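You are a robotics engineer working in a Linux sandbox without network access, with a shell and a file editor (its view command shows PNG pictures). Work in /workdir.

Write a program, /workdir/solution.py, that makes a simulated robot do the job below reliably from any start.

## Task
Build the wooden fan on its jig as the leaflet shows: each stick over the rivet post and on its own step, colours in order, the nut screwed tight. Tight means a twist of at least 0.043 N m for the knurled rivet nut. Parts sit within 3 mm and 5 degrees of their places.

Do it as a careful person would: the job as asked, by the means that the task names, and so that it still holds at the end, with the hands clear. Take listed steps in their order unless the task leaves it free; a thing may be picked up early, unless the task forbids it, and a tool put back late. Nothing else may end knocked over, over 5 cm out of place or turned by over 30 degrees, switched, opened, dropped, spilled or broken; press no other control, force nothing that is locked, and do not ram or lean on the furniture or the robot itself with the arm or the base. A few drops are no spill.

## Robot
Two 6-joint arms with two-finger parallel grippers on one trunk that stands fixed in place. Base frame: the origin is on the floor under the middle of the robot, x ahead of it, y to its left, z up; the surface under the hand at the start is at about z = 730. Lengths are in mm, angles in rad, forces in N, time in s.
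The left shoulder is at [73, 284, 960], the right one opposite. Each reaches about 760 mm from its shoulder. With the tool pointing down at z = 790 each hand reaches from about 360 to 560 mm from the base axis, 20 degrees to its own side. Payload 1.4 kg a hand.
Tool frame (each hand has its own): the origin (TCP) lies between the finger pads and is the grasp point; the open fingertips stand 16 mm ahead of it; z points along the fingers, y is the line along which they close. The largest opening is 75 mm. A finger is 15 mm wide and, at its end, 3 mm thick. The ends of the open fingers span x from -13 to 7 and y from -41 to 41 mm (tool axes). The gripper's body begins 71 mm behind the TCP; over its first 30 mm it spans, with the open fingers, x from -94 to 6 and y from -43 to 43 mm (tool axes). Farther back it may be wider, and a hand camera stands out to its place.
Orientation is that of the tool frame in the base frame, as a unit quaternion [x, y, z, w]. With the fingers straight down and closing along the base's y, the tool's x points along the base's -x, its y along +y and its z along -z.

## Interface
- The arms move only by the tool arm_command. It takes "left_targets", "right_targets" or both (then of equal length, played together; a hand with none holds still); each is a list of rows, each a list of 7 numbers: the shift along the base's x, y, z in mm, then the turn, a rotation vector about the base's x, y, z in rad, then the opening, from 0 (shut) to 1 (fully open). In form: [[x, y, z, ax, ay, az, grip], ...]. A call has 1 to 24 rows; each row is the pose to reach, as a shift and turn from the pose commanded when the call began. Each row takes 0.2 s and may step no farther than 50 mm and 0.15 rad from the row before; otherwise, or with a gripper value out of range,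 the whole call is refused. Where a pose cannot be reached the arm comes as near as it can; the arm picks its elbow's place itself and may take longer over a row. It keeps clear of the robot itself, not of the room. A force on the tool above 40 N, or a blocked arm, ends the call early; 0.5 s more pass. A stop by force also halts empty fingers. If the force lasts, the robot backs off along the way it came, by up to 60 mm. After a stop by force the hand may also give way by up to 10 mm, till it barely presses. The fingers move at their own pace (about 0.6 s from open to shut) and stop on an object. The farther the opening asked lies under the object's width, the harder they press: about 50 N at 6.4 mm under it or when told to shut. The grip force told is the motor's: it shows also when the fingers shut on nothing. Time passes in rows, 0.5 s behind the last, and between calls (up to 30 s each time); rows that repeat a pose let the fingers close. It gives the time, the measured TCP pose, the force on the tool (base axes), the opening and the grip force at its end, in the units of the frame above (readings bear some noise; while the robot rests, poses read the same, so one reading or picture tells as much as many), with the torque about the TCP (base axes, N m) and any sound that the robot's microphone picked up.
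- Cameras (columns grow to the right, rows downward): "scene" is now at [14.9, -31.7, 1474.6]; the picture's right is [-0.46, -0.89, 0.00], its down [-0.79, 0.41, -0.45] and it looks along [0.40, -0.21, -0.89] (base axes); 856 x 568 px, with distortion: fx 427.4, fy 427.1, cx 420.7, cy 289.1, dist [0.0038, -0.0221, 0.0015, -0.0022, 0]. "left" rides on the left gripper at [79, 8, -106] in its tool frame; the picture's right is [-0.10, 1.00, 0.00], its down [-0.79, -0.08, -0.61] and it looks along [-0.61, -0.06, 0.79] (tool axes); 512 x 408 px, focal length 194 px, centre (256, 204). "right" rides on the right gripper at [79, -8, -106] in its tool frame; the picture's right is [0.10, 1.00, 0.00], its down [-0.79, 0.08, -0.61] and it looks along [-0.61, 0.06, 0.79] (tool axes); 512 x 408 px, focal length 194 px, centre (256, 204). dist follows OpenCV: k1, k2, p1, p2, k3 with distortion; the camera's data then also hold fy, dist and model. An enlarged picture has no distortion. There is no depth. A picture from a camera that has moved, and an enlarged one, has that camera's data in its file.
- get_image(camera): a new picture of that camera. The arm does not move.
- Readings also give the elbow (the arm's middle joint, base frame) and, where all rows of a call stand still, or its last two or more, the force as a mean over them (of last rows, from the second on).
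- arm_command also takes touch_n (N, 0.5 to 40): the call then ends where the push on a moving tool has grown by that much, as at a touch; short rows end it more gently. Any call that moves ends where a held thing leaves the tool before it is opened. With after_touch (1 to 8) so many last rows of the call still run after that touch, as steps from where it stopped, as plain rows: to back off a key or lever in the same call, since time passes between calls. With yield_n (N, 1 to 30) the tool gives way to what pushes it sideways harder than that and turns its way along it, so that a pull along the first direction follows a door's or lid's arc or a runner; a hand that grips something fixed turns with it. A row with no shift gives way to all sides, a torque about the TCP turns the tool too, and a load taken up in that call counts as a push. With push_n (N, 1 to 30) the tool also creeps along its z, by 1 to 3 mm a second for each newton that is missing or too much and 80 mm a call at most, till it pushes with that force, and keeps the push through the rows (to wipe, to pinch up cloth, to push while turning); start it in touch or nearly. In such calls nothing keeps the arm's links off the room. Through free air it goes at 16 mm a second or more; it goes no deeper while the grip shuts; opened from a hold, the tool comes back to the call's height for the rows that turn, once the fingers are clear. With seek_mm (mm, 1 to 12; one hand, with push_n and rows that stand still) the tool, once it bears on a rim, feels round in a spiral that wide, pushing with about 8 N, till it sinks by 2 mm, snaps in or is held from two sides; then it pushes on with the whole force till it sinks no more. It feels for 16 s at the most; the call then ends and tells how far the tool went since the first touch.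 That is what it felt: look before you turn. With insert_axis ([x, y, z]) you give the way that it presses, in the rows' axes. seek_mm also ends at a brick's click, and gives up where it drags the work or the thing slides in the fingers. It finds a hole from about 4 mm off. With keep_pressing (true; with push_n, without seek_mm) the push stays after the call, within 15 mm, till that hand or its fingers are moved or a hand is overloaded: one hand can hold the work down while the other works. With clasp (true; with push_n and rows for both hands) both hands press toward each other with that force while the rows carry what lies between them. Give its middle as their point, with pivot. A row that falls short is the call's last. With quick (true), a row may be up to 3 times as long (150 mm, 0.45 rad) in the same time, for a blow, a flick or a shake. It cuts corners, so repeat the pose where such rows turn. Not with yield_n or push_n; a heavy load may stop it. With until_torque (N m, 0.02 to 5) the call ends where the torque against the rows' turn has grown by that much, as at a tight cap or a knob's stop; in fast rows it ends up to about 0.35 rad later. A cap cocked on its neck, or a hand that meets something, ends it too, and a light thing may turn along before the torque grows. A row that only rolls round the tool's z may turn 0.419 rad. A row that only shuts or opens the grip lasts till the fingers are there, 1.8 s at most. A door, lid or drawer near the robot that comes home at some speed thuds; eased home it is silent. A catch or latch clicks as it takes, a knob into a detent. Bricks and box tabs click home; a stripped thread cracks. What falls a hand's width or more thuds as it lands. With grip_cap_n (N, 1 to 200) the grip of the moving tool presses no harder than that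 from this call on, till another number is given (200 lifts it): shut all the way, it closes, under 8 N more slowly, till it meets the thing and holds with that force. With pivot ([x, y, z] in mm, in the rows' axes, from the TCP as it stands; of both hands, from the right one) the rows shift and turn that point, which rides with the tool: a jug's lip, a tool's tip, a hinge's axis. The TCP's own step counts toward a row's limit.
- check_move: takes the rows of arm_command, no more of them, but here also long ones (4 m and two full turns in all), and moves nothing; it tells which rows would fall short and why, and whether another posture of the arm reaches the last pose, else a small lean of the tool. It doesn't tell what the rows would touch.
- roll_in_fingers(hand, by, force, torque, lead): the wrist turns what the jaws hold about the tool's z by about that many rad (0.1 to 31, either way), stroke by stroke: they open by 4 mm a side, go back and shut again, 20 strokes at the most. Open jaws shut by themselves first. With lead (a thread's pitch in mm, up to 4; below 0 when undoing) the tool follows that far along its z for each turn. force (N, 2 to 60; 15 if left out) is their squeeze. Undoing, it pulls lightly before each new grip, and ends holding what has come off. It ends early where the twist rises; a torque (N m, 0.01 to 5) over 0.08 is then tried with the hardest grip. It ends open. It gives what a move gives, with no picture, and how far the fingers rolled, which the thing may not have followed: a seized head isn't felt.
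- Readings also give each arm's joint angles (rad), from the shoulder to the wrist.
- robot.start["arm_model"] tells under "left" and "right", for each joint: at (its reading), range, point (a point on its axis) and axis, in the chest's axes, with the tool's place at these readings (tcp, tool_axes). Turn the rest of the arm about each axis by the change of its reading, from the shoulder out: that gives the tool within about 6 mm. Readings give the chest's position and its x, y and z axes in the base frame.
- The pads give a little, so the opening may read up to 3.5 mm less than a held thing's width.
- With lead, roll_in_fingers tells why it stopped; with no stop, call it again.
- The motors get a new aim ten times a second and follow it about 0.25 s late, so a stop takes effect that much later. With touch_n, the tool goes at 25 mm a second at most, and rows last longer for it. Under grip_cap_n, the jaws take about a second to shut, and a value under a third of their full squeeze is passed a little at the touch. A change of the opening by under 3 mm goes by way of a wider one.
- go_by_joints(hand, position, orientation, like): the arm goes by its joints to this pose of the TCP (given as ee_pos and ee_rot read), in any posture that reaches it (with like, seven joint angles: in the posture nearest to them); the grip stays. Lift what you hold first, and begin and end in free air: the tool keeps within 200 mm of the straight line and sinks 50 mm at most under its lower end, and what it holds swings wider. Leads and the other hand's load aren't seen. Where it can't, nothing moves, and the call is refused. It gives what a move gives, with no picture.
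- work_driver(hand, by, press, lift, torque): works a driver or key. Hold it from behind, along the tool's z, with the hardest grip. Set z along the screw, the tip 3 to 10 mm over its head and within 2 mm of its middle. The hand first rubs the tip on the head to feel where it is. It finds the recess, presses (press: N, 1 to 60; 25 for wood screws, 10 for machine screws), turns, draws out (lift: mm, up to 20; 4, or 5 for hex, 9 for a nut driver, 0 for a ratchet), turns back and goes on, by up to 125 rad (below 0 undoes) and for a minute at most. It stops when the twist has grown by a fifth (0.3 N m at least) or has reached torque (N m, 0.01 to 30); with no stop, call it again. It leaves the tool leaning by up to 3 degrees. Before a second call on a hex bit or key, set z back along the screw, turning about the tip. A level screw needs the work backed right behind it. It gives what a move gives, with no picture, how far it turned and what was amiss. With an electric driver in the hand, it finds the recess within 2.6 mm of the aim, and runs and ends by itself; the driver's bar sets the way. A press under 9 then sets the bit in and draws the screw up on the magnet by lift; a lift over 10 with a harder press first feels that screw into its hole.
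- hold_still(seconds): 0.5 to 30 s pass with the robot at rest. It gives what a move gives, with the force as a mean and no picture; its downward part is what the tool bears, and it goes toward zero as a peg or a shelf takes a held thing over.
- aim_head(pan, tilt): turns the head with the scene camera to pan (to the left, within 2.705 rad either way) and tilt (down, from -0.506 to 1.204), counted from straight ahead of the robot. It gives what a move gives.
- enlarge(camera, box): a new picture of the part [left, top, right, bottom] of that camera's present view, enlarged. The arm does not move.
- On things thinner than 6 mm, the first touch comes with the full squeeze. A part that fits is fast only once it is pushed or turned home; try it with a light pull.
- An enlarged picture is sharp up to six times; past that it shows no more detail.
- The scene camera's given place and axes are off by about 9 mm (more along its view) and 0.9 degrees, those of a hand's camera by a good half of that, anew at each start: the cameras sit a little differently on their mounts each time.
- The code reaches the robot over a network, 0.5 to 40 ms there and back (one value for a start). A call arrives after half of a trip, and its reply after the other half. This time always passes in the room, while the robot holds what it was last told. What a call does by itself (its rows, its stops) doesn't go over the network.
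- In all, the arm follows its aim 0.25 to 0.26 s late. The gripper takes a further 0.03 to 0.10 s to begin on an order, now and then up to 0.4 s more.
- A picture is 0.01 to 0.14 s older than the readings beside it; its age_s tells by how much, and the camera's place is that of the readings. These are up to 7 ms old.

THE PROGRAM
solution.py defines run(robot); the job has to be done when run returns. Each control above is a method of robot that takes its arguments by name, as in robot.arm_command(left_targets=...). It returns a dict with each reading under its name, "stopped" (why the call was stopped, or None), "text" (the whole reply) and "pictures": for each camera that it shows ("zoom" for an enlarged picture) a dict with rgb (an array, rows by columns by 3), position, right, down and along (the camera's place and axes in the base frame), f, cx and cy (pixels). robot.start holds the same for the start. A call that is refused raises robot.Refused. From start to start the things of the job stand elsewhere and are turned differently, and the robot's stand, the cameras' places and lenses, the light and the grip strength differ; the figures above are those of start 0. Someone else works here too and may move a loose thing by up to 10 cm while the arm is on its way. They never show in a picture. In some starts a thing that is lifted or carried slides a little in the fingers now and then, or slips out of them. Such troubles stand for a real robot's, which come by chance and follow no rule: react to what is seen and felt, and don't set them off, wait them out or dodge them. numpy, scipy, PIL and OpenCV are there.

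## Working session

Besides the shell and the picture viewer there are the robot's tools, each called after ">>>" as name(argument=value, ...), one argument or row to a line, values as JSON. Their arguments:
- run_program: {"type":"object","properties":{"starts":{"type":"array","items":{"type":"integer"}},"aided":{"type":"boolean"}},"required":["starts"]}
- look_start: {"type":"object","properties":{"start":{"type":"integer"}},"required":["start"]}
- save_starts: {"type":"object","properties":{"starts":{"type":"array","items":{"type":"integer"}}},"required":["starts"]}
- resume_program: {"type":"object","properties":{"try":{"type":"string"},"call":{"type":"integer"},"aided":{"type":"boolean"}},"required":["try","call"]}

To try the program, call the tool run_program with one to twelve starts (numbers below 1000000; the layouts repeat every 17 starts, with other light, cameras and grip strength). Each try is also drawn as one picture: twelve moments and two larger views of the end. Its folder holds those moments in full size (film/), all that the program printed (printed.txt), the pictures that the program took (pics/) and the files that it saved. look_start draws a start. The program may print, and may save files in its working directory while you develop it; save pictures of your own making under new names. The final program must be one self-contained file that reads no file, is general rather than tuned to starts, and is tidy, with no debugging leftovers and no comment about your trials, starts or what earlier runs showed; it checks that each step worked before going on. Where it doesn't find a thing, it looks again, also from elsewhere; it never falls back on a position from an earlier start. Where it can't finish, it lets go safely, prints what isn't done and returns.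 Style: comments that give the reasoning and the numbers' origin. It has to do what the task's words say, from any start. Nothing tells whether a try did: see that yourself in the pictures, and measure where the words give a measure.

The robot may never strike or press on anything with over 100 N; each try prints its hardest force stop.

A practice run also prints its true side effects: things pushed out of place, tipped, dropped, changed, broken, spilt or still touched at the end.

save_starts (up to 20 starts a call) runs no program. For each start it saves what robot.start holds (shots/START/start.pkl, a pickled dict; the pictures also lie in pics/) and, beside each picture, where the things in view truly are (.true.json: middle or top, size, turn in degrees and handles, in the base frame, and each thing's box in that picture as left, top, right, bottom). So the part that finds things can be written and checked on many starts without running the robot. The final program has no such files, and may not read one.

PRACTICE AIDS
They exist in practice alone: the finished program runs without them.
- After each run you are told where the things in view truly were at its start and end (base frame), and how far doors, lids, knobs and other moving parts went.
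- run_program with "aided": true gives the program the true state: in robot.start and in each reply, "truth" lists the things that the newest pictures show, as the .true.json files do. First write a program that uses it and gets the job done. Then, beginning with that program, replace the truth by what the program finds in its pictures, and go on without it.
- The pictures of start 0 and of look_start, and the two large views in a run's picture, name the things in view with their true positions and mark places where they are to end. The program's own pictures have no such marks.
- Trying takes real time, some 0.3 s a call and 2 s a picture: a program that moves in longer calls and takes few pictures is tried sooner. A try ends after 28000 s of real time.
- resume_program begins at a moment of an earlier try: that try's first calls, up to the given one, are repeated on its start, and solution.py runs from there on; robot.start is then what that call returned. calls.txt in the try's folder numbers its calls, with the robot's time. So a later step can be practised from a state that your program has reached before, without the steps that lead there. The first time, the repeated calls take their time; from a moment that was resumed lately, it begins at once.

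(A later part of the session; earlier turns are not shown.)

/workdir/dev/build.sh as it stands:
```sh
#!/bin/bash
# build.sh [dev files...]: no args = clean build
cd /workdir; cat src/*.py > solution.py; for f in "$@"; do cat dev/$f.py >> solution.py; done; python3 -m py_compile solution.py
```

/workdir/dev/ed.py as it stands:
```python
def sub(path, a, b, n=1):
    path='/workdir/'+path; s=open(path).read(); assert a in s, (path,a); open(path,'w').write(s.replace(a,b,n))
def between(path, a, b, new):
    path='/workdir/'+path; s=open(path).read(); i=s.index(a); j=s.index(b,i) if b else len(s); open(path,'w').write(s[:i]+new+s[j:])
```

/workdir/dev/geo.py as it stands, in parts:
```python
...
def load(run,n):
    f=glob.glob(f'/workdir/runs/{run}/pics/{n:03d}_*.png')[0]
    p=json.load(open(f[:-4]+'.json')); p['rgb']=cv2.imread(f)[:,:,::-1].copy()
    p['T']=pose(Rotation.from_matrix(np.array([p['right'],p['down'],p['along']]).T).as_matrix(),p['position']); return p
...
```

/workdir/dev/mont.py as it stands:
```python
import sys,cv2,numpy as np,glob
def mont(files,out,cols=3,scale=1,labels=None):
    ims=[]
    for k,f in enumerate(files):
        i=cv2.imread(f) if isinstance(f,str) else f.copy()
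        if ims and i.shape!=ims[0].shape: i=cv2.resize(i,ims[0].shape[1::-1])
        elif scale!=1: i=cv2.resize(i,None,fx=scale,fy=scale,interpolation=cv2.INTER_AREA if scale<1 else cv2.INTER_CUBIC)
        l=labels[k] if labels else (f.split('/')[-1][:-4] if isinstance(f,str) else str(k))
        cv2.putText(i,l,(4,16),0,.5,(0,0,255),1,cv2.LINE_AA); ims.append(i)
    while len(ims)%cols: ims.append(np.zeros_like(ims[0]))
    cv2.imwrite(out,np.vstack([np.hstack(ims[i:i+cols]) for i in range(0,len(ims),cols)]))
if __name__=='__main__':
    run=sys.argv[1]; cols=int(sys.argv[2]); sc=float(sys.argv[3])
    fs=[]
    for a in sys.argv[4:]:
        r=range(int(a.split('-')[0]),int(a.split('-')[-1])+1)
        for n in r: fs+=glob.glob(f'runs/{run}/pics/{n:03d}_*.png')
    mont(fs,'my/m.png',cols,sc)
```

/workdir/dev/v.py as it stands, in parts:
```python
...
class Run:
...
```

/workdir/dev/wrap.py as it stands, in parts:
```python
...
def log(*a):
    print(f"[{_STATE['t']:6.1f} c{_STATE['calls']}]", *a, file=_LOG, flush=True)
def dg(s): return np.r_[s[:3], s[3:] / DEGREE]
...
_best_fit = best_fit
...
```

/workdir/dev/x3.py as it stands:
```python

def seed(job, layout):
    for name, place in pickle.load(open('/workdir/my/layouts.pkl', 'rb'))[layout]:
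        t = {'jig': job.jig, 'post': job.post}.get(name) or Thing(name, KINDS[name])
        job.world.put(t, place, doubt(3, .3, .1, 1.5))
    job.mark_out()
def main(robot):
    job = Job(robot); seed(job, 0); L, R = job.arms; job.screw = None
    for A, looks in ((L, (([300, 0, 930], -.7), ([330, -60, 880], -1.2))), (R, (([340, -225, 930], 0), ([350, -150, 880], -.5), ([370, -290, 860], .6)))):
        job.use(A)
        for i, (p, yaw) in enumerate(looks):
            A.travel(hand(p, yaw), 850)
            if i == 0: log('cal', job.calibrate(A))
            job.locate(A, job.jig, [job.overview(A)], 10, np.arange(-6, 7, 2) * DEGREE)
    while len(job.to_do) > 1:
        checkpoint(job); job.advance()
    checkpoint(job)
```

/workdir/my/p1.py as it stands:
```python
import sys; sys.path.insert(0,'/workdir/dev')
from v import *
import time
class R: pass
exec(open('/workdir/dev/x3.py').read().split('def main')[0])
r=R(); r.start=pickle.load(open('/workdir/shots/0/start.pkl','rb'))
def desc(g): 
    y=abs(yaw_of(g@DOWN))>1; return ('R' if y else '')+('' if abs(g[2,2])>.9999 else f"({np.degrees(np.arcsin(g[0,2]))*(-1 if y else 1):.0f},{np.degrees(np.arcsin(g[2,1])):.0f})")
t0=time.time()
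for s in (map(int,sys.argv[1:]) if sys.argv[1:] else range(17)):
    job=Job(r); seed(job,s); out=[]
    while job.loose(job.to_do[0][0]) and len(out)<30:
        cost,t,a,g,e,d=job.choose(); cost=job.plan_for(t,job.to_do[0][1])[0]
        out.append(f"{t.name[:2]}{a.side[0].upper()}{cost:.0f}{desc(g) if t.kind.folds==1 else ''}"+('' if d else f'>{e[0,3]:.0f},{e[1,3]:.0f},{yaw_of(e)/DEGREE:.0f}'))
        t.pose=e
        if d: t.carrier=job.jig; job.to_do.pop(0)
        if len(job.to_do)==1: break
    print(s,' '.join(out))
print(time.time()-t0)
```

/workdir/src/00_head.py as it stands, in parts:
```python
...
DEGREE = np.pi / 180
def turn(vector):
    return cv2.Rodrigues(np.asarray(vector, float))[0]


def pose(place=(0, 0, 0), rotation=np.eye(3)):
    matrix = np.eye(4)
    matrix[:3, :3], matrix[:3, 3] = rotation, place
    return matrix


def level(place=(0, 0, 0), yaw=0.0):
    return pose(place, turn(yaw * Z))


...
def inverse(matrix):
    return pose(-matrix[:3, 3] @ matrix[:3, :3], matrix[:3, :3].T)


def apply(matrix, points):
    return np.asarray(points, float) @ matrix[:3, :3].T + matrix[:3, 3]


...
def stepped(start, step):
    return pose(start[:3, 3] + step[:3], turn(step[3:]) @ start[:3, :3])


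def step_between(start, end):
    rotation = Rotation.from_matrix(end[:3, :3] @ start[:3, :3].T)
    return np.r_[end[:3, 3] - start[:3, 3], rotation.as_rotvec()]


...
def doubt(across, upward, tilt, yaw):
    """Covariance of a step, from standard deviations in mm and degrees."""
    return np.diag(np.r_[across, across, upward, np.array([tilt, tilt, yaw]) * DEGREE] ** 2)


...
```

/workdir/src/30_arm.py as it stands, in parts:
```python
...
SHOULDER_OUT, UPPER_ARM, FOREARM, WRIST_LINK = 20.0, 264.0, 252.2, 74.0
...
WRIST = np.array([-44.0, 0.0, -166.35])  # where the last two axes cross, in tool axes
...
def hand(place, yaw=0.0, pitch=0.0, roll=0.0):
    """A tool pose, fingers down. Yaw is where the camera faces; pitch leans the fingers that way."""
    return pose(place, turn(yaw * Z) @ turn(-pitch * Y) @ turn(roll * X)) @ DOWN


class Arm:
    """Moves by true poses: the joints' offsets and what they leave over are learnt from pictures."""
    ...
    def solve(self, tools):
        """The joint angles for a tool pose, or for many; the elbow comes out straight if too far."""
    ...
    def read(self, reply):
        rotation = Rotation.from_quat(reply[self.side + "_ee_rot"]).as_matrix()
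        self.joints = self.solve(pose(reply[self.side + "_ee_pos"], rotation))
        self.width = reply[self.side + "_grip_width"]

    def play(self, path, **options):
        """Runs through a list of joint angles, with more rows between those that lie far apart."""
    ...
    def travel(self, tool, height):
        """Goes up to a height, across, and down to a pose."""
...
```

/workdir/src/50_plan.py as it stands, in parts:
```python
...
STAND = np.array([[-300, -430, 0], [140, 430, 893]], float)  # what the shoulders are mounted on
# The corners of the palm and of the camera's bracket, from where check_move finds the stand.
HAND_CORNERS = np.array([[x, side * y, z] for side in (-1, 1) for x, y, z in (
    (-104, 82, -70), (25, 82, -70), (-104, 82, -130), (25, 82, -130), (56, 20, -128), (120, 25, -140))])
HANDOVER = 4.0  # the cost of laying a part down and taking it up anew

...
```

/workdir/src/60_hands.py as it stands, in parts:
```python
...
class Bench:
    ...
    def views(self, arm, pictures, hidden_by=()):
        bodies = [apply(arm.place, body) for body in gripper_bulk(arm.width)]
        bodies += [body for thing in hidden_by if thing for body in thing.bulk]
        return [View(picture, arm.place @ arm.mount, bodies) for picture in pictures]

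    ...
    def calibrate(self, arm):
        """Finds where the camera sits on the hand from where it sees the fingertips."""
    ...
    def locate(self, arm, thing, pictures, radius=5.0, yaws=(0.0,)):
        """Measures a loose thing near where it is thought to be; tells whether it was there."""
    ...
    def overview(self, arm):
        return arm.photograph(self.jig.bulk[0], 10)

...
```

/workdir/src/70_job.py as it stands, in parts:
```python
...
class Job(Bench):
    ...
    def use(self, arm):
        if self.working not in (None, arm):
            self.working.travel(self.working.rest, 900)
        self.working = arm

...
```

View /workdir/my/m.png

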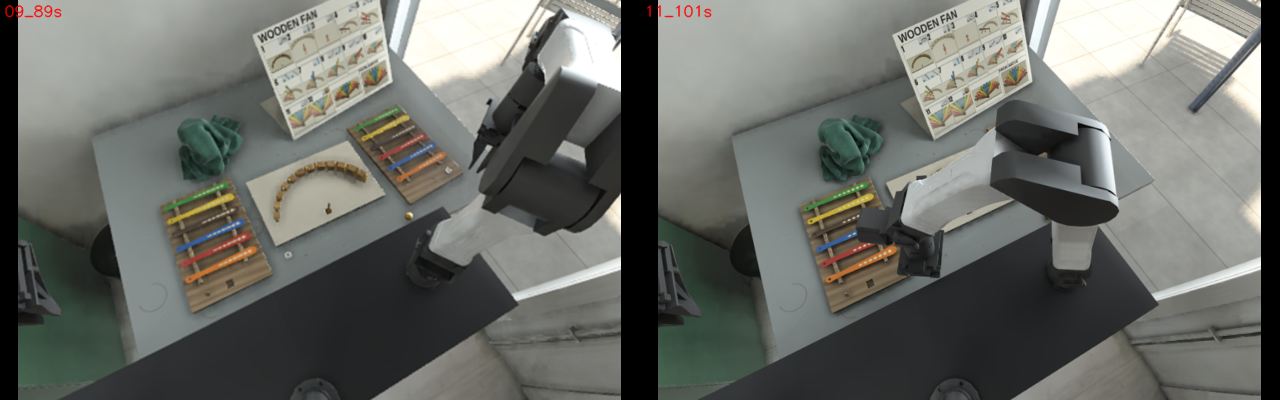

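```bash
cd /workdir && ls -la runs/016_start0 runs/016_start0/pics | head -50 | cut -c24-; python3 dev/v.py 016_start0 3 .7 c15 c17
```

```text
nt    4096 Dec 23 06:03 .
nt    4096 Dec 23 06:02 ..
nt     323 Jan  1  1970 calls.txt
nt  146988 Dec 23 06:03 ck_13.pkl
nt    4096 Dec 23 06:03 film
nt 1044267 Jan  1  1970 film.png
nt  265834 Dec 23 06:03 fits.pkl
nt    2344 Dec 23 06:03 log.txt
nt     556 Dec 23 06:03 pecks.pkl
nt    4096 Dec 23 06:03 pics
nt     151 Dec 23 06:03 printed.txt
nt   55173 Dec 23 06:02 solution.py



t   4096 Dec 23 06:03 .
t   4096 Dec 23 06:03 ..
t    195 Jan  1  1970 000_left.json
t 328885 Jan  1  1970 000_left.png
t    195 Jan  1  1970 000_right.json
t 259529 Jan  1  1970 000_right.png
t    275 Jan  1  1970 000_scene.json
t 669652 Jan  1  1970 000_scene.png
t    195 Jan  1  1970 002_zoom.json
t 324428 Jan  1  1970 002_zoom.png
t    191 Jan  1  1970 003_zoom.json
t 322634 Jan  1  1970 003_zoom.png
t    195 Jan  1  1970 006_zoom.json
t 314604 Jan  1  1970 006_zoom.png
t    197 Jan  1  1970 010_zoom.json
t 258372 Jan  1  1970 010_zoom.png
t    197 Jan  1  1970 011_zoom.json
t 248695 Jan  1  1970 011_zoom.png
t    196 Jan  1  1970 013_zoom.json
t 254229 Jan  1  1970 013_zoom.png
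t    196 Jan  1  1970 016_zoom.json
t 261961 Jan  1  1970 016_zoom.png
t    196 Jan  1  1970 018_zoom.json
t 215486 Jan  1  1970 018_zoom.png
t    197 Jan  1  1970 021_zoom.json
t 210649 Jan  1  1970 021_zoom.png
```

View /workdir/my/m.png

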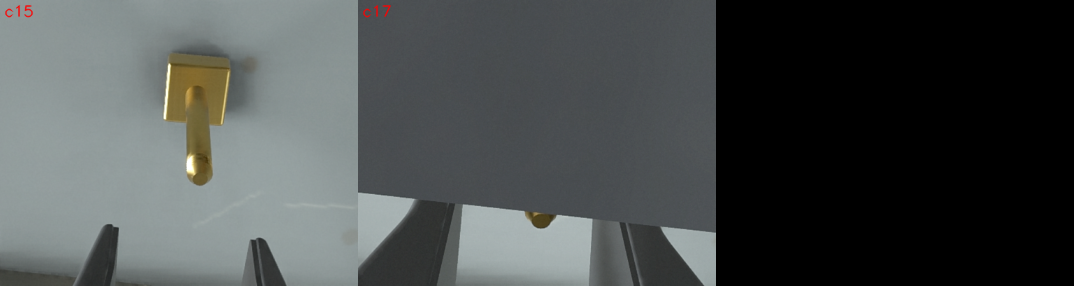

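```bash
cd /workdir && python3 - <<'E'
import sys; sys.path.insert(0,'dev')
from ed import *
p='src/50_plan.py'
between(p,'# The corners of the palm','HANDOVER','''# The corners of the palm and of the camera's bracket, from where check_move finds the stand;
# the last one lies under the camera and keeps its view free.
HAND_CORNERS = np.array([[x, side * y, z] for side in (-1, 1) for x, y, z in (
    (-104, 82, -70), (25, 82, -70), (-104, 82, -130), (25, 82, -130), (120, 25, -140), (85, 15, -80))])
''')
sub('dev/v.py',"            else:\n","            elif n < len(r.fits):\n")
E
dev/build.sh wrap x3
```

```text
(no output)
```

>>> run_program(
  starts=[0],
)

```text
start 0: the program ran to its end; ended at 886 s after 498 calls; force stops 0; side effects: none; picture: runs/017_start0/film.png
truly, at the start (base frame, mm): fan jig middle [395.0, -225.0, 755.0], turned -90.0 degrees; rivet post middle [223.0, -229.0, 756.0], turned 2.0 degrees; pearl washer middle [255.0, 130.0, 750.0], turned -90.0 degrees; pearl washer middle [272.0, -588.0, 750.0], turned -86.0 degrees; fan guard stick middle [443.0, -520.0, 750.0], turned -86.0 degrees; red fan stick middle [347.0, 74.0, 749.0], turned -90.0 degrees; orange fan stick middle [318.0, -529.0, 749.0], turned -86.0 degrees; yellow fan stick middle [473.0, 74.0, 749.0], turned -90.0 degrees; green fan stick middle [527.0, -513.0, 749.0], turned -86.0 degrees; blue fan stick middle [389.0, 74.0, 749.0], turned -90.0 degrees; blue fan stick middle [360.0, -526.0, 749.0], turned -86.0 degrees; green fan stick middle [515.0, 74.0, 749.0], turned -90.0 degrees; yellow fan stick middle [485.0, -517.0, 749.0], turned -86.0 degrees; orange fan stick middle [305.0, 74.0, 749.0], turned -90.0 degrees; red fan stick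 middle [401.0, -523.0, 749.0], turned -86.0 degrees; fan guard stick middle [431.0, 74.0, 750.0], turned -90.0 degrees
truly, at the end (base frame, mm): fan jig middle [395.0, -225.0, 755.0], turned -90.0 degrees; rivet post middle [317.0, -225.0, 760.0], turned 0.0 degrees; pearl washer middle [316.0, -226.0, 744.0], turned -53.0 degrees; pearl washer middle [317.0, -225.0, 774.0], turned -32.0 degrees; fan guard stick middle [346.0, -150.0, 748.0], turned 69.0 degrees; red fan stick middle [331.0, -121.0, 751.0], turned 39.0 degrees; orange fan stick middle [375.0, -281.0, 767.0], turned -44.0 degrees; yellow fan stick middle [385.0, -267.0, 765.0], turned -31.0 degrees; green fan stick middle [393.0, -251.0, 763.0], turned -19.0 degrees; blue fan stick middle [396.0, -217.0, 758.0], turned 6.0 degrees; blue fan stick middle [396.0, -234.0, 761.0], turned -6.0 degrees; green fan stick middle [393.0, -199.0, 756.0], turned 19.0 degrees; yellow fan stick middle [386.0, -183.0, 754.0], turned 31.0 degrees; orange fan stick middle [375.0, -169.0, 752.0], turned 44.0 degrees; red fan stick middle [362.0, -292.0, 769.0], turned -56.0 degrees; fan guard stick middle [346.0, -300.0, 772.0], turned -69.0 degrees
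```

```bash
cd /workdir; awk '/PLAN 13/,/PLAN 12/' runs/017_start0/log.txt | cut -c1-160; grep -c "engage" runs/017_start0/log.txt; grep "PLAN" runs/017_start0/log.txt | awk '{printf "%s %s %s; ", $2,$3,$7}'
```

```text
[ 237.7 c138] PLAN 13 4.4 red [347.  154.5 750.2] left [-4.99  7.99 -0.35] [0.  0.  9.7] 56 True
[ 245.3 c140] pick left red 
[ 249.6 c142]   fit59 STICK q=0.99 n=283 r=20 [ 0.34  0.19  2.55  2.11 -0.14  0.6 ] 0.11s
[ 249.6 c142]     learn red [348.2  151.66 750.2 ] -89.3 off [-0.52 -0.96  0.97 -3.23 -3.14  1.67] left [-1.01  0.81  0.26 -0.61 -0.12  0.06]
[ 253.1 c143]   settle miss(read) [ 0.26  0.62  0.98 -0.27 -0.03  0.08] dq [ 3.14 -5.94  4.78 -2.35 -3.03 -2.25] [ 1  1  1 -1  1  1]
[ 253.1 c144]   fit60 STICK q=0.99 n=226 r=7 [2.48 1.18 1.29 0.47 0.32 0.29] 0.05s
[ 253.1 c144]     learn red [349.9  151.22 750.2 ] -89.0 off [-0.61 -1.1   1.26 -3.72 -3.11  1.89] left [-1.77  0.69 -0.03 -0.8  -0.11 -0.02]
[ 256.7 c145]   settle miss(read) [-0.3  -0.71  0.87  0.1   0.06 -0.12] dq [-2.4   0.14 -3.79  5.58  0.62  0.46] [ 1  1  1 -1  1  1]
[ 256.7 c146]   fit61 STICK q=1.00 n=225 r=6 [0.32 0.38 0.55 0.22 0.22 0.01] 0.05s
[ 256.7 c146]     learn red [350.35 151.01 750.2 ] -88.8 off [-0.62 -1.16  1.36 -3.92 -3.11  2.02] left [-1.85  0.73 -0.14 -0.9  -0.18 -0.01]
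[ 257.9 c147]   fingers 0 -> 10.9 50.0
[ 258.8 c148] arrive left 
[ 266.1 c151]   fit62 JIG q=0.80 n=284 r=23 [ 5.65 -9.75  2.79  0.16  2.48  1.03] 0.05s
[ 266.1 c151]     learn jig [ 316.59 -229.86  742.  ] -1.5 off [-1.14 -1.74  2.41 -5.   -2.08  0.27] left [-1.96  3.32 -1.52 -0.34 -1.02 -0.17]
[ 266.1 c152]   fit63 STICK q=0.94 n=177 r=3 [ 0.13 -0.17 -0.15  0.28 -0.03  0.14] 0.04s
[ 266.1 c152]   in hand [36.35 -0.19 17.76 -4.97 -8.16 -0.6 ]
[ 266.1 c153]   fit64 other q=1.00 n=31 r=2 [ 0.3  -0.4   0.    0.01  0.   -0.  ] 0.02s
[ 266.1 c153]   post True [ 0.31 -0.39 -8.  ]
[ 266.1 c153] engage left  
[ 270.0 c154]   settle miss(read) [-1.12  1.43  1.63  0.22  0.06  0.16] dq [ -0.76 -17.88  28.57  -7.21   1.74   3.29] [ 1 -1  1 -1  1  1]
[ 270.0 c155]   fit65 JIG q=0.84 n=279 r=9 [ 8.32 -7.73  2.65  0.08  0.2   0.29] 0.05s
[ 270.0 c155]     learn jig [ 320.32 -234.52  742.01] -1.6 off [-1.26 -1.2   1.57 -4.56 -2.05  0.17] left [-5.12  6.28 -2.54 -0.42 -0.92 -0.33]
[ 270.0 c155]   MISS [-9.74  8.48 -0.55  0.26  0.2  -0.08]
[ 274.0 c156]   settle miss(read) [-22.29  33.3  -39.37   7.1    4.96  -0.02] dq [  1.66   9.52 117.16  24.89  -0.21  -3.32] [ 1  1  1 -1  1  1]
[ 274.0 c157]   fit66 JIG q=0.80 n=157 r=7 [ 1.73 -4.3  -0.74  0.42  0.21  0.06] 0.03s
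[ 274.0 c157]     learn jig [ 321.57 -237.24  742.  ] -1.9 off [-1.22 -0.99  1.24 -4.44 -2.07 -0.06] left [-5.17  7.73 -1.64 -0.74 -0.97 -0.38]
[ 274.0 c157]   MISS [-24.51  38.44 -40.41   6.78   4.89  -0.03]
[ 278.0 c158]   settle miss(read) [-22.56  32.02 -35.55   5.8    4.03  -0.13] dq [ -0.18 -12.55 145.85  -9.68  -0.41  -2.81] [ 1  1  1 -1  1  1]
[ 278.0 c159]   fit67 JIG q=0.81 n=154 r=6 [ 0.66 -0.63  0.17  0.12 -0.    0.02] 0.03s
[ 278.0 c159]     learn jig [ 321.93 -237.84  742.  ] -1.9 off [-1.22 -0.99  1.25 -4.47 -2.08 -0.08] left [-5.11  7.72 -1.87 -0.8  -0.91 -0.39]
[ 278.0 c159]   MISS [-24.04  33.77 -37.32   5.72   4.08  -0.13]
[ 282.2 c160]   settle miss(read) [-24.84  38.1  -39.66   6.6    4.67   0.15] dq [  3.01 -45.34 227.68 -41.17  -1.31  -1.02] [ 1  1  1 -1  1  1]
[ 282.2 c161]   fit68 JIG q=0.81 n=143 r=6 [-1.24  0.58 -0.01  0.24  0.2   0.05] 0.03s
[ 282.2 c161]     learn jig [ 321.66 -237.98  742.01] -1.8 off [-1.21 -0.99  1.25 -4.53 -2.08 -0.07] left [-4.41  7.1  -1.99 -0.93 -1.   -0.36]
[ 282.2 c161]   MISS [-24.39  38.51 -41.53   6.42   4.56   0.13]
[ 292.3 c163]   sink miss(read) [-23.59  33.91 -29.26   5.71   6.02   0.36] F [0.5, 0.6, 7.7]
[ 292.3 c164]   fit69 JIG q=0.84 n=157 r=7 [-4.04  1.36 -0.05  0.21 -0.05 -0.28] 0.03s
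[ 292.3 c164]     learn jig [ 320.04 -237.52  742.01] -1.8 off [-1.16 -1.07  1.43 -4.68 -2.11 -0.04] left [-2.1   5.66 -1.99 -0.91 -0.78 -0.06]
[ 292.3 c164]   MISS [-20.56  32.81 -39.79   5.64   6.26   0.69]
[ 296.3 c165]   sink miss(read) [-17.61  27.65  -6.17   4.36   6.     0.67] F [0.6, 2.1, 12.5]
[ 296.3 c165] let_go left  jig
[ 297.6 c166]   fingers 19.0 -> 18.5 0.0
[ 299.9 c167] CHECKPOINT 
[ 299.9 c167] PLAN 12 7.1 orange [305.  154.5 750.2] left [-15.   0.   0.] [ 0.   0.  11.9] 44 True
15
18.7 c13] post; 113.6 c72] washer; 144.5 c86] washer; 191.4 c112] guard; 237.7 c138] red; 299.9 c167] orange; 345.4 c192] yellow; 383.2 c213] green; 417.2 c227] green; 460.9 c251] blue; 494.1 c265] blue; 547.2 c295] blue; 576.9 c314] green; 605.3 c333] yellow; 641.4 c349] yellow; 680.0 c371] orange; 706.1 c390] red; 768.1 c431] guard; 800.5 c445] guard; 844.7 c471] washer; 
```

```bash
cd /workdir && python3 - <<'E'
import pickle,numpy as np
np.set_printoptions(precision=3,suppress=True,linewidth=200)
P=pickle.load(open('runs/017_start0/pecks.pkl','rb'))
for p in P:
    if p[0]=='left' and p[1][2]<.6: print(p[1],p[3])
F=np.array([5.5,16,9.5,7.5,8.5,8])*1e-3
np.set_printoptions(precision=1)
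for side in('left','right'):
    Q=[p for p in P if p[0]==side and abs(p[1]-p[3]).max()<.03]
    r=np.array([(c-j) for s,j,c,wa,w,u in Q])*1e3; W=np.array([p[4] for p in Q]); e=np.array([p[1]-p[3] for p in Q])*1e3
    print(side,len(Q),'miss sd',e.std(0))
    for j in range(6):
        print(' ',j,[(w,int((W[:,j]==w).sum()),round(r[W[:,j]==w,j].mean(),1),round(r[W[:,j]==w,j].std(),1)) for w in(-1,1) if (W[:,j]==w).any()])
E
python3 dev/v.py 017_start0 3 1 f62-66 c153
```

```text
[-0.94   1.333  0.195 -1.563 -0.078  1.914] [-0.939  1.351  0.167 -1.556 -0.08   1.911]
[-0.933  1.454  0.09  -1.432 -0.078  1.907] [-0.934  1.444 -0.027 -1.457 -0.078  1.91 ]
[-0.937  1.431  0.124 -1.467 -0.076  1.91 ] [-0.937  1.444 -0.022 -1.458 -0.076  1.913]
[-0.934  1.398  0.206 -1.498 -0.075  1.911] [-0.937  1.443 -0.022 -1.456 -0.074  1.912]
[-0.98   1.249  0.344 -1.751  0.077  1.735] [-0.983  1.249  0.364 -1.761  0.077  1.737]
[-0.978  1.25   0.345 -1.748  0.081  1.732] [-0.977  1.251  0.36  -1.756  0.079  1.736]
[-0.978  1.242  0.364 -1.759  0.08   1.735] [-0.977  1.25   0.362 -1.759  0.079  1.738]
[-0.977  1.235  0.392 -1.773  0.077  1.741] [-0.977  1.249  0.365 -1.759  0.078  1.736]
[-1.195  1.223  0.578 -1.979 -0.058 -0.342] [-1.197  1.23   0.582 -1.987 -0.057 -0.339]
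left 24 miss sd [ 1.6  5.9 10.6  6.2  2.   2.1]
  0 [(1, 24, np.float64(3.7), np.float64(1.3))]
  1 [(-1, 1, np.float64(1.9), np.float64(0.0)), (1, 23, np.float64(21.3), np.float64(6.9))]
  2 [(1, 24, np.float64(10.6), np.float64(10.5))]
  3 [(-1, 24, np.float64(-13.0), np.float64(7.0))]
  4 [(1, 24, np.float64(9.3), np.float64(1.9))]
  5 [(1, 24, np.float64(9.9), np.float64(2.1))]
right 75 miss sd [2.4 3.2 3.4 3.8 2.3 2.9]
  0 [(1, 75, np.float64(4.5), np.float64(2.3))]
  1 [(1, 75, np.float64(15.8), np.float64(4.1))]
  2 [(1, 75, np.float64(8.8), np.float64(3.4))]
  3 [(-1, 75, np.float64(-5.9), np.float64(3.7))]
  4 [(1, 75, np.float64(8.2), np.float64(2.2))]
  5 [(1, 75, np.float64(7.4), np.float64(2.7))]
```

View /workdir/my/m.png

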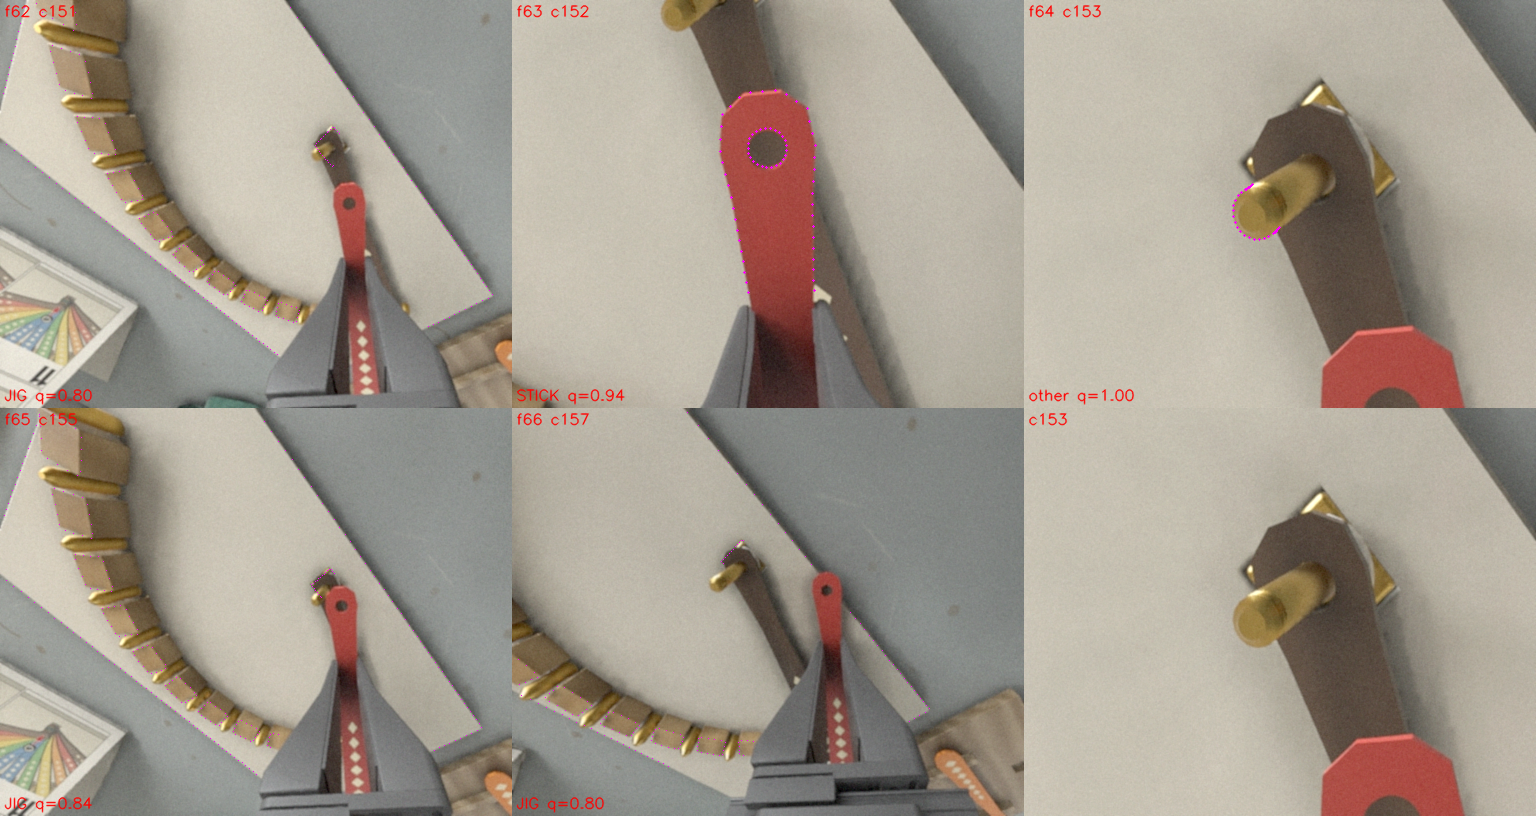

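```bash
cd /workdir && cat > my/q.py <<'E'
import sys; sys.path.insert(0,'/workdir/dev')
from v import *
r=Run('017_start0')
st=pickle.load(open('/workdir/shots/0/start.pkl','rb'))
class R: start=st
A=Arm(R,'left')
for n in (61,62,65,66,67,68,69):
    d=r.fits[n]; c=d['views'][0][0]; j=json.load(open(r.files[c][:-4]+'.json'))
    cam=pose(j['position'],Rotation.from_matrix(np.array([j['right'],j['down'],j['along']]).T).as_matrix())
    q=A.solve(cam@inverse(A.mount))
    seen=inverse(d['views'][0][1])@stepped(d['place'],d['step'])
    print(n,c,np.round(q,3),'jig by raw camera',(cam@seen)[:3,3],dg(step_between(pose(),cam@seen))[3:],j.get('age_s'))
E
python3 my/q.py; awk '/PLAN 12/,/PLAN 11/' runs/017_start0/log.txt | cut -c1-160 | sed -n '10,32p'
```

```text
61 146 [-0.68  0.82  1.39 -1.97  0.11 -0.9 ] jig by raw camera [357.58 163.65 758.92] [  3.07   5.45 -90.81] 0.033
62 151 [-0.93  1.15  0.51 -1.7  -0.04  1.87] jig by raw camera [ 320.78 -198.27  732.15] [ 5.06  1.84 -0.43] 0.052
65 155 [-0.94  1.34  0.17 -1.55 -0.08  1.91] jig by raw camera [ 329.11 -204.77  734.54] [ 5.12  1.75 -0.18] 0.051
66 157 [-0.93  1.5   0.   -1.38 -0.08  1.91] jig by raw camera [ 330.4  -210.75  733.79] [ 5.45  1.85 -0.51] 0.049
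67 159 [-0.94  1.46  0.07 -1.44 -0.07  1.91] jig by raw camera [ 331.35 -210.86  733.71] [ 5.53  1.75 -0.44] 0.027
68 161 [-0.93  1.41  0.18 -1.48 -0.07  1.91] jig by raw camera [ 329.88 -210.41  733.45] [ 5.7   1.89 -0.47] 0.028
69 164 [-0.93  1.5   0.   -1.39 -0.1   1.91] jig by raw camera [ 325.25 -208.24  733.93] [ 5.75  1.75 -0.82] 0.051
[ 322.0 c177]   fit72 JIG q=0.82 n=273 r=17 [-4.02  0.34  2.15  0.39  0.84  0.2 ] 0.06s
[ 322.0 c177]     learn jig [ 319.72 -238.23  742.04] -1.8 off [-1.13 -1.41  2.19 -5.44 -2.27 -0.16] left [ 0.24  0.48 -1.68 -0.37 -0.64 -0.12]
[ 322.0 c178]   fit73 STICK q=0.94 n=185 r=3 [ 0.02 -0.01  0.32 -0.39 -0.32 -0.28] 0.04s
[ 322.0 c178]   in hand [ 35.15  -0.1   10.14 -14.1    0.17   0.06]
[ 322.0 c179]   fit74 other q=1.00 n=29 r=2 [-0.09  1.66  0.   -0.02 -0.    0.  ] 0.02s
[ 322.0 c179]   post True [-0.14  1.66 -8.  ]
[ 322.0 c179] engage left  
[ 325.9 c180]   settle miss(read) [ 2.75 -1.21  5.3  -0.46 -0.29  0.02] dq [  3.07   0.68 -19.92   9.71  -0.65  -2.58] [ 1  1  1 -1  1  1]
[ 325.9 c181]   fit75 JIG q=0.86 n=254 r=6 [ 2.7   2.16 -0.19  0.2   0.03  0.29] 0.04s
[ 325.9 c181]     learn jig [ 321.22 -237.46  742.04] -1.7 off [-1.15 -1.41  2.19 -5.47 -2.25 -0.13] left [-0.72 -0.1  -1.68 -0.53 -0.61 -0.29]
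[ 325.9 c181]   MISS [-0.03 -3.24  5.65 -0.64 -0.29 -0.26]
[ 329.5 c182]   settle miss(read) [ 1.14 -1.31  4.36 -0.24 -0.39 -0.2 ] dq [ -0.27  -0.45 -15.04   8.08   2.63  -3.89] [ 1  1  1 -1  1  1]
[ 329.5 c183]   fit76 JIG q=0.85 n=251 r=5 [ 0.23 -0.33 -0.02 -0.07 -0.02  0.1 ] 0.04s
[ 329.5 c183]     learn jig [ 321.28 -237.47  742.04] -1.6 off [-1.15 -1.41  2.19 -5.47 -2.25 -0.14] left [-0.74 -0.1  -1.56 -0.46 -0.59 -0.33]
[ 329.5 c183]   MISS [ 0.91 -0.99  4.32 -0.17 -0.37 -0.3 ]
[ 333.3 c184]   settle miss(read) [ 0.13 -0.49  3.69 -0.21 -0.24 -0.21] dq [-0.43 -8.03  2.44  0.05  0.73 -3.51] [ 1  1  1 -1  1  1]
[ 333.3 c185]   fit77 JIG q=0.86 n=252 r=6 [-0.26  0.55 -0.14  0.05  0.07 -0.08] 0.04s
[ 333.3 c185]     learn jig [ 321.33 -237.25  742.04] -1.6 off [-1.15 -1.41  2.19 -5.47 -2.25 -0.14] left [-0.74 -0.2  -1.43 -0.49 -0.64 -0.29]
[ 333.3 c185]   MISS [ 0.26 -0.91  3.85 -0.25 -0.3  -0.12]
[ 337.1 c186]   settle miss(read) [-1.04  0.98  0.04 -0.04  0.08  0.23] dq [ -0.48 -13.84  27.48 -13.27  -0.53   4.76] [ 1  1  1 -1  1  1]
[ 337.1 c187]   fit78 JIG q=0.84 n=256 r=6 [-0.1  -0.12  0.26 -0.06  0.    0.03] 0.04s
[ 337.1 c187]     learn jig [ 321.25 -237.16  742.04] -1.6 off [-1.15 -1.41  2.18 -5.46 -2.25 -0.14] left [-0.68 -0.23 -1.54 -0.42 -0.62 -0.29]
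[ 337.1 c187]   MISS [-0.87  1.   -0.13  0.03  0.1   0.21]
```

```bash
cd /workdir && cat > my/q.py <<'E'
import sys; sys.path.insert(0,'/workdir/dev')
from v import *
r=Run('017_start0')
st=pickle.load(open('/workdir/shots/0/start.pkl','rb'))
class R: start=st
L=pickle.load(open('/workdir/my/layouts.pkl','rb'))[0]
arms={s:Arm(R,s) for s in('left','right')}
lines=open(r.dir+'/calls.txt').read().split('\n')
for side in('left','right'):
  A=arms[side]; print(side); last=None
  for n,d in enumerate(r.fits):
    c=d['views'][0][0]
    j=json.load(open(r.files[c][:-4]+'.json'))
    cam=pose(j['position'],Rotation.from_matrix(np.array([j['right'],j['down'],j['along']]).T).as_matrix())
    if d['name']!='JIG' or d['q']<.75: continue
    if side not in lines[c-1]+lines[c-1]: 
        if n<3: print(lines[c-1])
    q=A.solve(cam@inverse(A.mount))
    if abs(q[0])>1.3 or (side=='left')!=(abs(q[0]+.9)<.35 and arms['right'].solve(cam@inverse(arms['right'].mount))[0]<9 and side in lines[c-1]) and side=='left': continue
    if side=='right' and 'right' not in lines[c-1]: continue
    seen=inverse(d['views'][0][1])@stepped(d['place'],d['step'])
    true=level([317,-225,742])@inverse(seen)@inverse(A.mount); read=cam@inverse(A.mount)
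    def j4(T):
        q=A.solve(T); w=apply(T,WRIST)-A.base; t=q[1]+q[2]+q[3]
        return np.array([np.hypot(*w[:2])+WRIST_LINK*np.sin(t),w[2]+WRIST_LINK*np.cos(t),t/DEGREE,q[0]/DEGREE,q[4]/DEGREE,q[5]/DEGREE])
    if last is None or abs(q-last).max()>.1 or side=='left': print(c,q,j4(read)[:2],j4(true)-j4(read))
    last=q
E
head -5 runs/017_start0/calls.txt; python3 my/q.py | head -60
```

```text
1 2.6 s arm_command
2 2.6 s enlarge
3 2.7 s enlarge
4 5.0 s arm_command
5 5.0 s enlarge
left
right
```

```bash
cd /workdir && python3 - <<'E'
s=open('my/q.py').read()
a=s.index("    if side not in lines"); b=s.index("    seen=")
s=s[:a]+"    q=A.solve(cam@inverse(A.mount))\n    if who[c]!=side: continue\n"+s[b:]
s=s.replace("for side in('left','right'):\n","""who={}; cur='left'
for l in open(r.dir+'/log.txt'):
    m=re.match(r'\\[.*c(\\d+)\\] (.*)',l)
    if not m: continue
    c=int(m.group(1))
    if m.group(2).startswith('pick'): cur=m.group(2).split()[1]
    if 8<=c<=13: cur='right'
    for k in range(c-2,c+3): who[k]=cur
for side in('left','right'):
""")
open('my/q.py','w').write(s)
E
python3 my/q.py | head -70
```

```text
left
151 [-0.93  1.15  0.51 -1.7  -0.04  1.87] [511.75  86.74] [-9.54  2.1  -5.27 -1.45 -1.33  2.01]
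155 [-0.94  1.34  0.17 -1.55 -0.08  1.91] [528.96  73.45] [-17.76   0.49  -5.37  -1.72  -1.38   2.02]
157 [-0.93  1.5   0.   -1.38 -0.08  1.91] [534.9   37.96] [-22.3    0.74  -5.68  -1.57  -1.81   1.97]
159 [-0.94  1.46  0.07 -1.44 -0.07  1.91] [534.25  40.84] [-23.11   0.56  -5.7   -1.59  -1.87   1.96]
161 [-0.93  1.41  0.18 -1.48 -0.07  1.91] [532.87  37.03] [-22.6    0.53  -5.9   -1.51  -1.9    1.88]
164 [-0.93  1.5   0.   -1.39 -0.1   1.91] [535.63  34.1 ] [-18.38   0.41  -5.9   -1.2   -2.1    1.91]
177 [-0.96  1.23  0.34 -1.72  0.09  1.7 ] [521.08  89.1 ] [-13.71   0.31  -5.21  -1.31  -1.57   1.69]
181 [-0.98  1.25  0.34 -1.75  0.08  1.74] [522.91  77.97] [-13.57   0.4   -5.42  -1.6   -1.65   1.67]
183 [-0.98  1.25  0.33 -1.74  0.08  1.73] [523.05  77.51] [-13.57   0.33  -5.43  -1.63  -1.6    1.7 ]
185 [-0.98  1.24  0.36 -1.75  0.08  1.74] [522.16  76.65] [-13.44   0.56  -5.43  -1.63  -1.62   1.69]
187 [-0.98  1.24  0.39 -1.77  0.08  1.74] [521.2   73.17] [-13.11   0.4   -5.38  -1.67  -1.58   1.73]
189 [-0.98  1.26  0.4  -1.79  0.08  1.74] [522.51  60.5 ] [-13.1    0.67  -5.4   -1.65  -1.55   1.72]
right
9 [ 0.23  0.25  1.5  -1.74  0.01 -0.22] [332.6  212.51] [ 2.04  1.94  2.05 -1.12  0.59 -2.37]
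11 [ 0.39  0.35  1.56 -1.95 -0.01 -0.86] [348.81 161.61] [ 2.85  2.17  2.19 -0.98  0.62 -2.56]
13 [ 0.11  0.37  1.63 -2.04 -0.01  0.52] [344.69 139.45] [ 2.96  2.13  2.02 -1.2   0.65 -2.11]
21 [ 0.24  0.5   1.72 -2.1   0.02 -0.18] [347.79  81.63] [ 2.65  3.14  1.86 -0.83  0.56 -2.45]
99 [ 0.26  0.35  1.85 -2.22  0.   -0.19] [314.88 100.17] [ 1.94  1.65  2.18 -0.99  0.49 -2.14]
127 [ 0.52  0.38  1.8  -2.22 -0.01  0.74] [324.21 100.7 ] [ 1.1   1.52  2.02 -2.52  0.42 -1.16]
204 [ 0.33  0.48  1.66 -2.17 -0.01  0.28] [353.41  99.08] [ 1.94  1.55  2.23 -1.67  0.4  -2.05]
208 [ 0.37  0.45  1.78 -2.28 -0.    0.25] [335.11  82.72] [ 1.29  2.15  2.13 -1.78  0.4  -1.83]
238 [ 0.31  0.47  1.67 -2.18 -0.01  0.08] [352.22 101.31] [ 0.76  2.2   2.03 -1.29  0.81 -2.06]
280 [ 0.27  0.47  1.68 -2.17 -0.01 -0.09] [351.2   97.22] [ 1.88  2.19  2.17 -0.93  0.69 -2.4 ]
305 [ 0.21  0.44  1.71 -2.2  -0.01 -0.24] [343.52  98.52] [ 2.74  1.68  2.28 -1.05  0.54 -2.64]
322 [ 0.11  0.4   1.79 -2.25  0.06 -0.38] [327.77  97.83] [ 2.88  1.72  2.39 -0.91  0.54 -2.77]
360 [ 0.1   0.39  1.8  -2.22 -0.01 -0.58] [326.55  97.67] [ 3.5   2.35  2.19 -0.33  0.67 -2.99]
379 [ 0.05  0.34  1.86 -2.23 -0.02 -0.75] [311.53 101.82] [ 4.01  1.83  2.26 -0.45  0.72 -3.1 ]
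400 [ 0.01  0.3   1.93 -2.27 -0.02 -0.92] [297.79  98.71] [ 3.84  1.37  2.19 -0.33  0.73 -3.24]
458 [ 0.    0.26  1.98 -2.27 -0.02 -1.14] [284.75  99.15] [ 7.31  3.18  2.45  0.47  0.9  -3.82]
481 [ 0.26  0.37  1.83 -2.22 -0.02 -0.18] [318.54  98.22] [ 1.84  1.82  2.2  -1.38  0.61 -2.11]
```

```bash
cd /workdir && cat > dev/x5.py <<'E'

def main(robot):
    job = Job(robot); seed(job, 7); data = []
    for A in job.arms:
        job.use(A); at = np.array([470, -25, 0]) - A.base; swing = np.arctan2(at[1], at[0])
        def look(r, z, yaw, pitch=0):
            T = hand(A.base * [1, 1, 0] + turn(swing * Z) @ [r, 0, z], swing + yaw * A.sign, pitch) ; T[:3, 3] -= apply(T, WRIST) * [1, 1, 0] - T[:3, 3] * [1, 1, 0]
            A.play([A.solve(T)]); last = _STATE['last']; pic = job.overview(A)
            job.locate(A, job.jig, [pic], 14, np.arange(-4, 5, 2) * DEGREE)
            fit = _best_fit(job.views(A, [pic]), job.jig.shape, job.jig.pose, doubt(10, 10, 3, 3), 4)
            data.append((A.side, np.array(last[A.side + '_joint angles']), A.joints, job.jig.pose, inverse(A.place) @ fit.pose, fit.quality))
        A.travel(hand(A.base * [1, 1, 0] + turn(swing * Z) @ [330, 0, 900], swing), 900); log('cal', job.calibrate(A))
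        for r in (330, 380, 420, 460, 490, 505, 515, 522, 528, 515, 490, 420): look(r, 820, .9)
        for r, z, yaw in ((420, 820, 0), (420, 820, -.9), (420, 900, .9), (420, 960, .9), (350, 960, .5), (490, 820, 1.8), (420, 820, 1.8)): look(r, z, yaw)
    pickle.dump(data, open('data.pkl', 'wb'))
E
python3 - <<'E'
s=open('dev/x3.py').read(); a=s.index('def main')
open('dev/seed.py','w').write(s[:a]); open('dev/x3.py','w').write('\n'+s[a:])
E
sed -i "s#open('/workdir/dev/x3.py').read().split('def main')\[0\]#open('/workdir/dev/seed.py').read()#" my/p1.py; dev/build.sh wrap seed x5
```

```text
(no output)
```

>>> run_program(
  starts=[7,24],
)

```text
start 7: the program ran to its end; ended at 66 s after 81 calls; force stops 0; side effects: none; picture: runs/018_start7/film.png
truly, at the start (base frame, mm): fan jig middle [495.0, -25.0, 755.0], turned -90.0 degrees; rivet post middle [307.0, 129.0, 756.0], turned 171.0 degrees; pearl washer middle [359.0, 338.0, 750.0], turned -92.0 degrees; pearl washer middle [343.0, -406.0, 750.0], turned -95.0 degrees; fan guard stick middle [523.0, -368.0, 750.0], turned -95.0 degrees; red fan stick middle [448.0, 280.0, 749.0], turned -92.0 degrees; orange fan stick middle [397.0, -356.0, 749.0], turned -95.0 degrees; yellow fan stick middle [574.0, 275.0, 749.0], turned -92.0 degrees; green fan stick middle [607.0, -375.0, 749.0], turned -95.0 degrees; blue fan stick middle [490.0, 278.0, 749.0], turned -92.0 degrees; blue fan stick middle [439.0, -360.0, 749.0], turned -95.0 degrees; green fan stick middle [616.0, 273.0, 749.0], turned -92.0 degrees; yellow fan stick middle [565.0, -371.0, 749.0], turned -95.0 degrees; orange fan stick middle [407.0, 281.0, 749.0], turned -92.0 degrees; red fan stick middle [481.0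, -364.0, 749.0], turned -95.0 degrees; fan guard stick middle [532.0, 276.0, 750.0], turned -92.0 degrees
truly, at the end (base frame, mm): fan jig middle [495.0, -25.0, 755.0], turned -90.0 degrees; rivet post middle [307.0, 129.0, 756.0], turned 171.0 degrees; pearl washer middle [359.0, 338.0, 750.0], turned -92.0 degrees; pearl washer middle [343.0, -406.0, 750.0], turned -95.0 degrees; fan guard stick middle [523.0, -368.0, 750.0], turned -95.0 degrees; red fan stick middle [448.0, 280.0, 749.0], turned -92.0 degrees; orange fan stick middle [397.0, -356.0, 749.0], turned -95.0 degrees; yellow fan stick middle [574.0, 275.0, 749.0], turned -92.0 degrees; green fan stick middle [607.0, -375.0, 749.0], turned -95.0 degrees; blue fan stick middle [490.0, 278.0, 749.0], turned -92.0 degrees; blue fan stick middle [439.0, -360.0, 749.0], turned -95.0 degrees; green fan stick middle [616.0, 273.0, 749.0], turned -92.0 degrees; yellow fan stick middle [565.0, -371.0, 749.0], turned -95.0 degrees; orange fan stick middle [407.0, 281.0, 749.0], turned -92.0 degrees; red fan stick middle [481.0, -364.0, 749.0], turned -95.0 degrees; fan guard stick middle [532.0, 276.0, 750.0], turned -92.0 degrees

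start 24: the program ran to its end; ended at 69 s after 81 calls; force stops 0; side effects: none; picture: runs/018_start24/film.png
truly, at the start (base frame, mm): fan jig middle [495.0, -25.0, 755.0], turned -90.0 degrees; rivet post middle [307.0, 129.0, 756.0], turned 171.0 degrees; pearl washer middle [359.0, 338.0, 750.0], turned -92.0 degrees; pearl washer middle [343.0, -406.0, 750.0], turned -95.0 degrees; fan guard stick middle [523.0, -368.0, 750.0], turned -95.0 degrees; red fan stick middle [448.0, 280.0, 749.0], turned -92.0 degrees; orange fan stick middle [397.0, -356.0, 749.0], turned -95.0 degrees; yellow fan stick middle [574.0, 275.0, 749.0], turned -92.0 degrees; green fan stick middle [607.0, -375.0, 749.0], turned -95.0 degrees; blue fan stick middle [490.0, 278.0, 749.0], turned -92.0 degrees; blue fan stick middle [439.0, -360.0, 749.0], turned -95.0 degrees; green fan stick middle [616.0, 273.0, 749.0], turned -92.0 degrees; yellow fan stick middle [565.0, -371.0, 749.0], turned -95.0 degrees; orange fan stick middle [407.0, 281.0, 749.0], turned -92.0 degrees; red fan stick middle [481.0, -364.0, 749.0], turned -95.0 degrees; fan guard stick middle [532.0, 276.0, 750.0], turned -92.0 degrees
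truly, at the end (base frame, mm): fan jig middle [495.0, -25.0, 755.0], turned -90.0 degrees; rivet post middle [307.0, 129.0, 756.0], turned 171.0 degrees; pearl washer middle [359.0, 338.0, 750.0], turned -92.0 degrees; red fan stick middle [448.0, 280.0, 749.0], turned -92.0 degrees; orange fan stick middle [397.0, -356.0, 749.0], turned -95.0 degrees; yellow fan stick middle [574.0, 275.0, 749.0], turned -92.0 degrees; blue fan stick middle [490.0, 278.0, 749.0], turned -92.0 degrees; blue fan stick middle [439.0, -360.0, 749.0], turned -95.0 degrees; green fan stick middle [616.0, 273.0, 749.0], turned -92.0 degrees; orange fan stick middle [407.0, 281.0, 749.0], turned -92.0 degrees; fan guard stick middle [532.0, 276.0, 750.0], turned -92.0 degrees; knurled rivet nut middle [369.0, -272.0, 747.0], turned 40.0 degrees; rivet board middle [486.0, 279.0, 742.0], turned -92.0 degrees; washer board middle [477.0, -363.0, 742.0], turned -95.0 degrees; green t-shirt middle [763.0, 194.0, 762.0], its own corners (two of the hem, then the upper outer ends) [[684.0, 189.0, 731.0], [756.0, 198.0, 731.0], [812.0, 96.0, 731.0], [708.0, 271.0, 731.0]], the middle of its top edge [847.0, 172.0, 735.0], 21% lying open; fan leaflet middle [786.0, -238.0, 863.0], turned -81.0 degrees
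```

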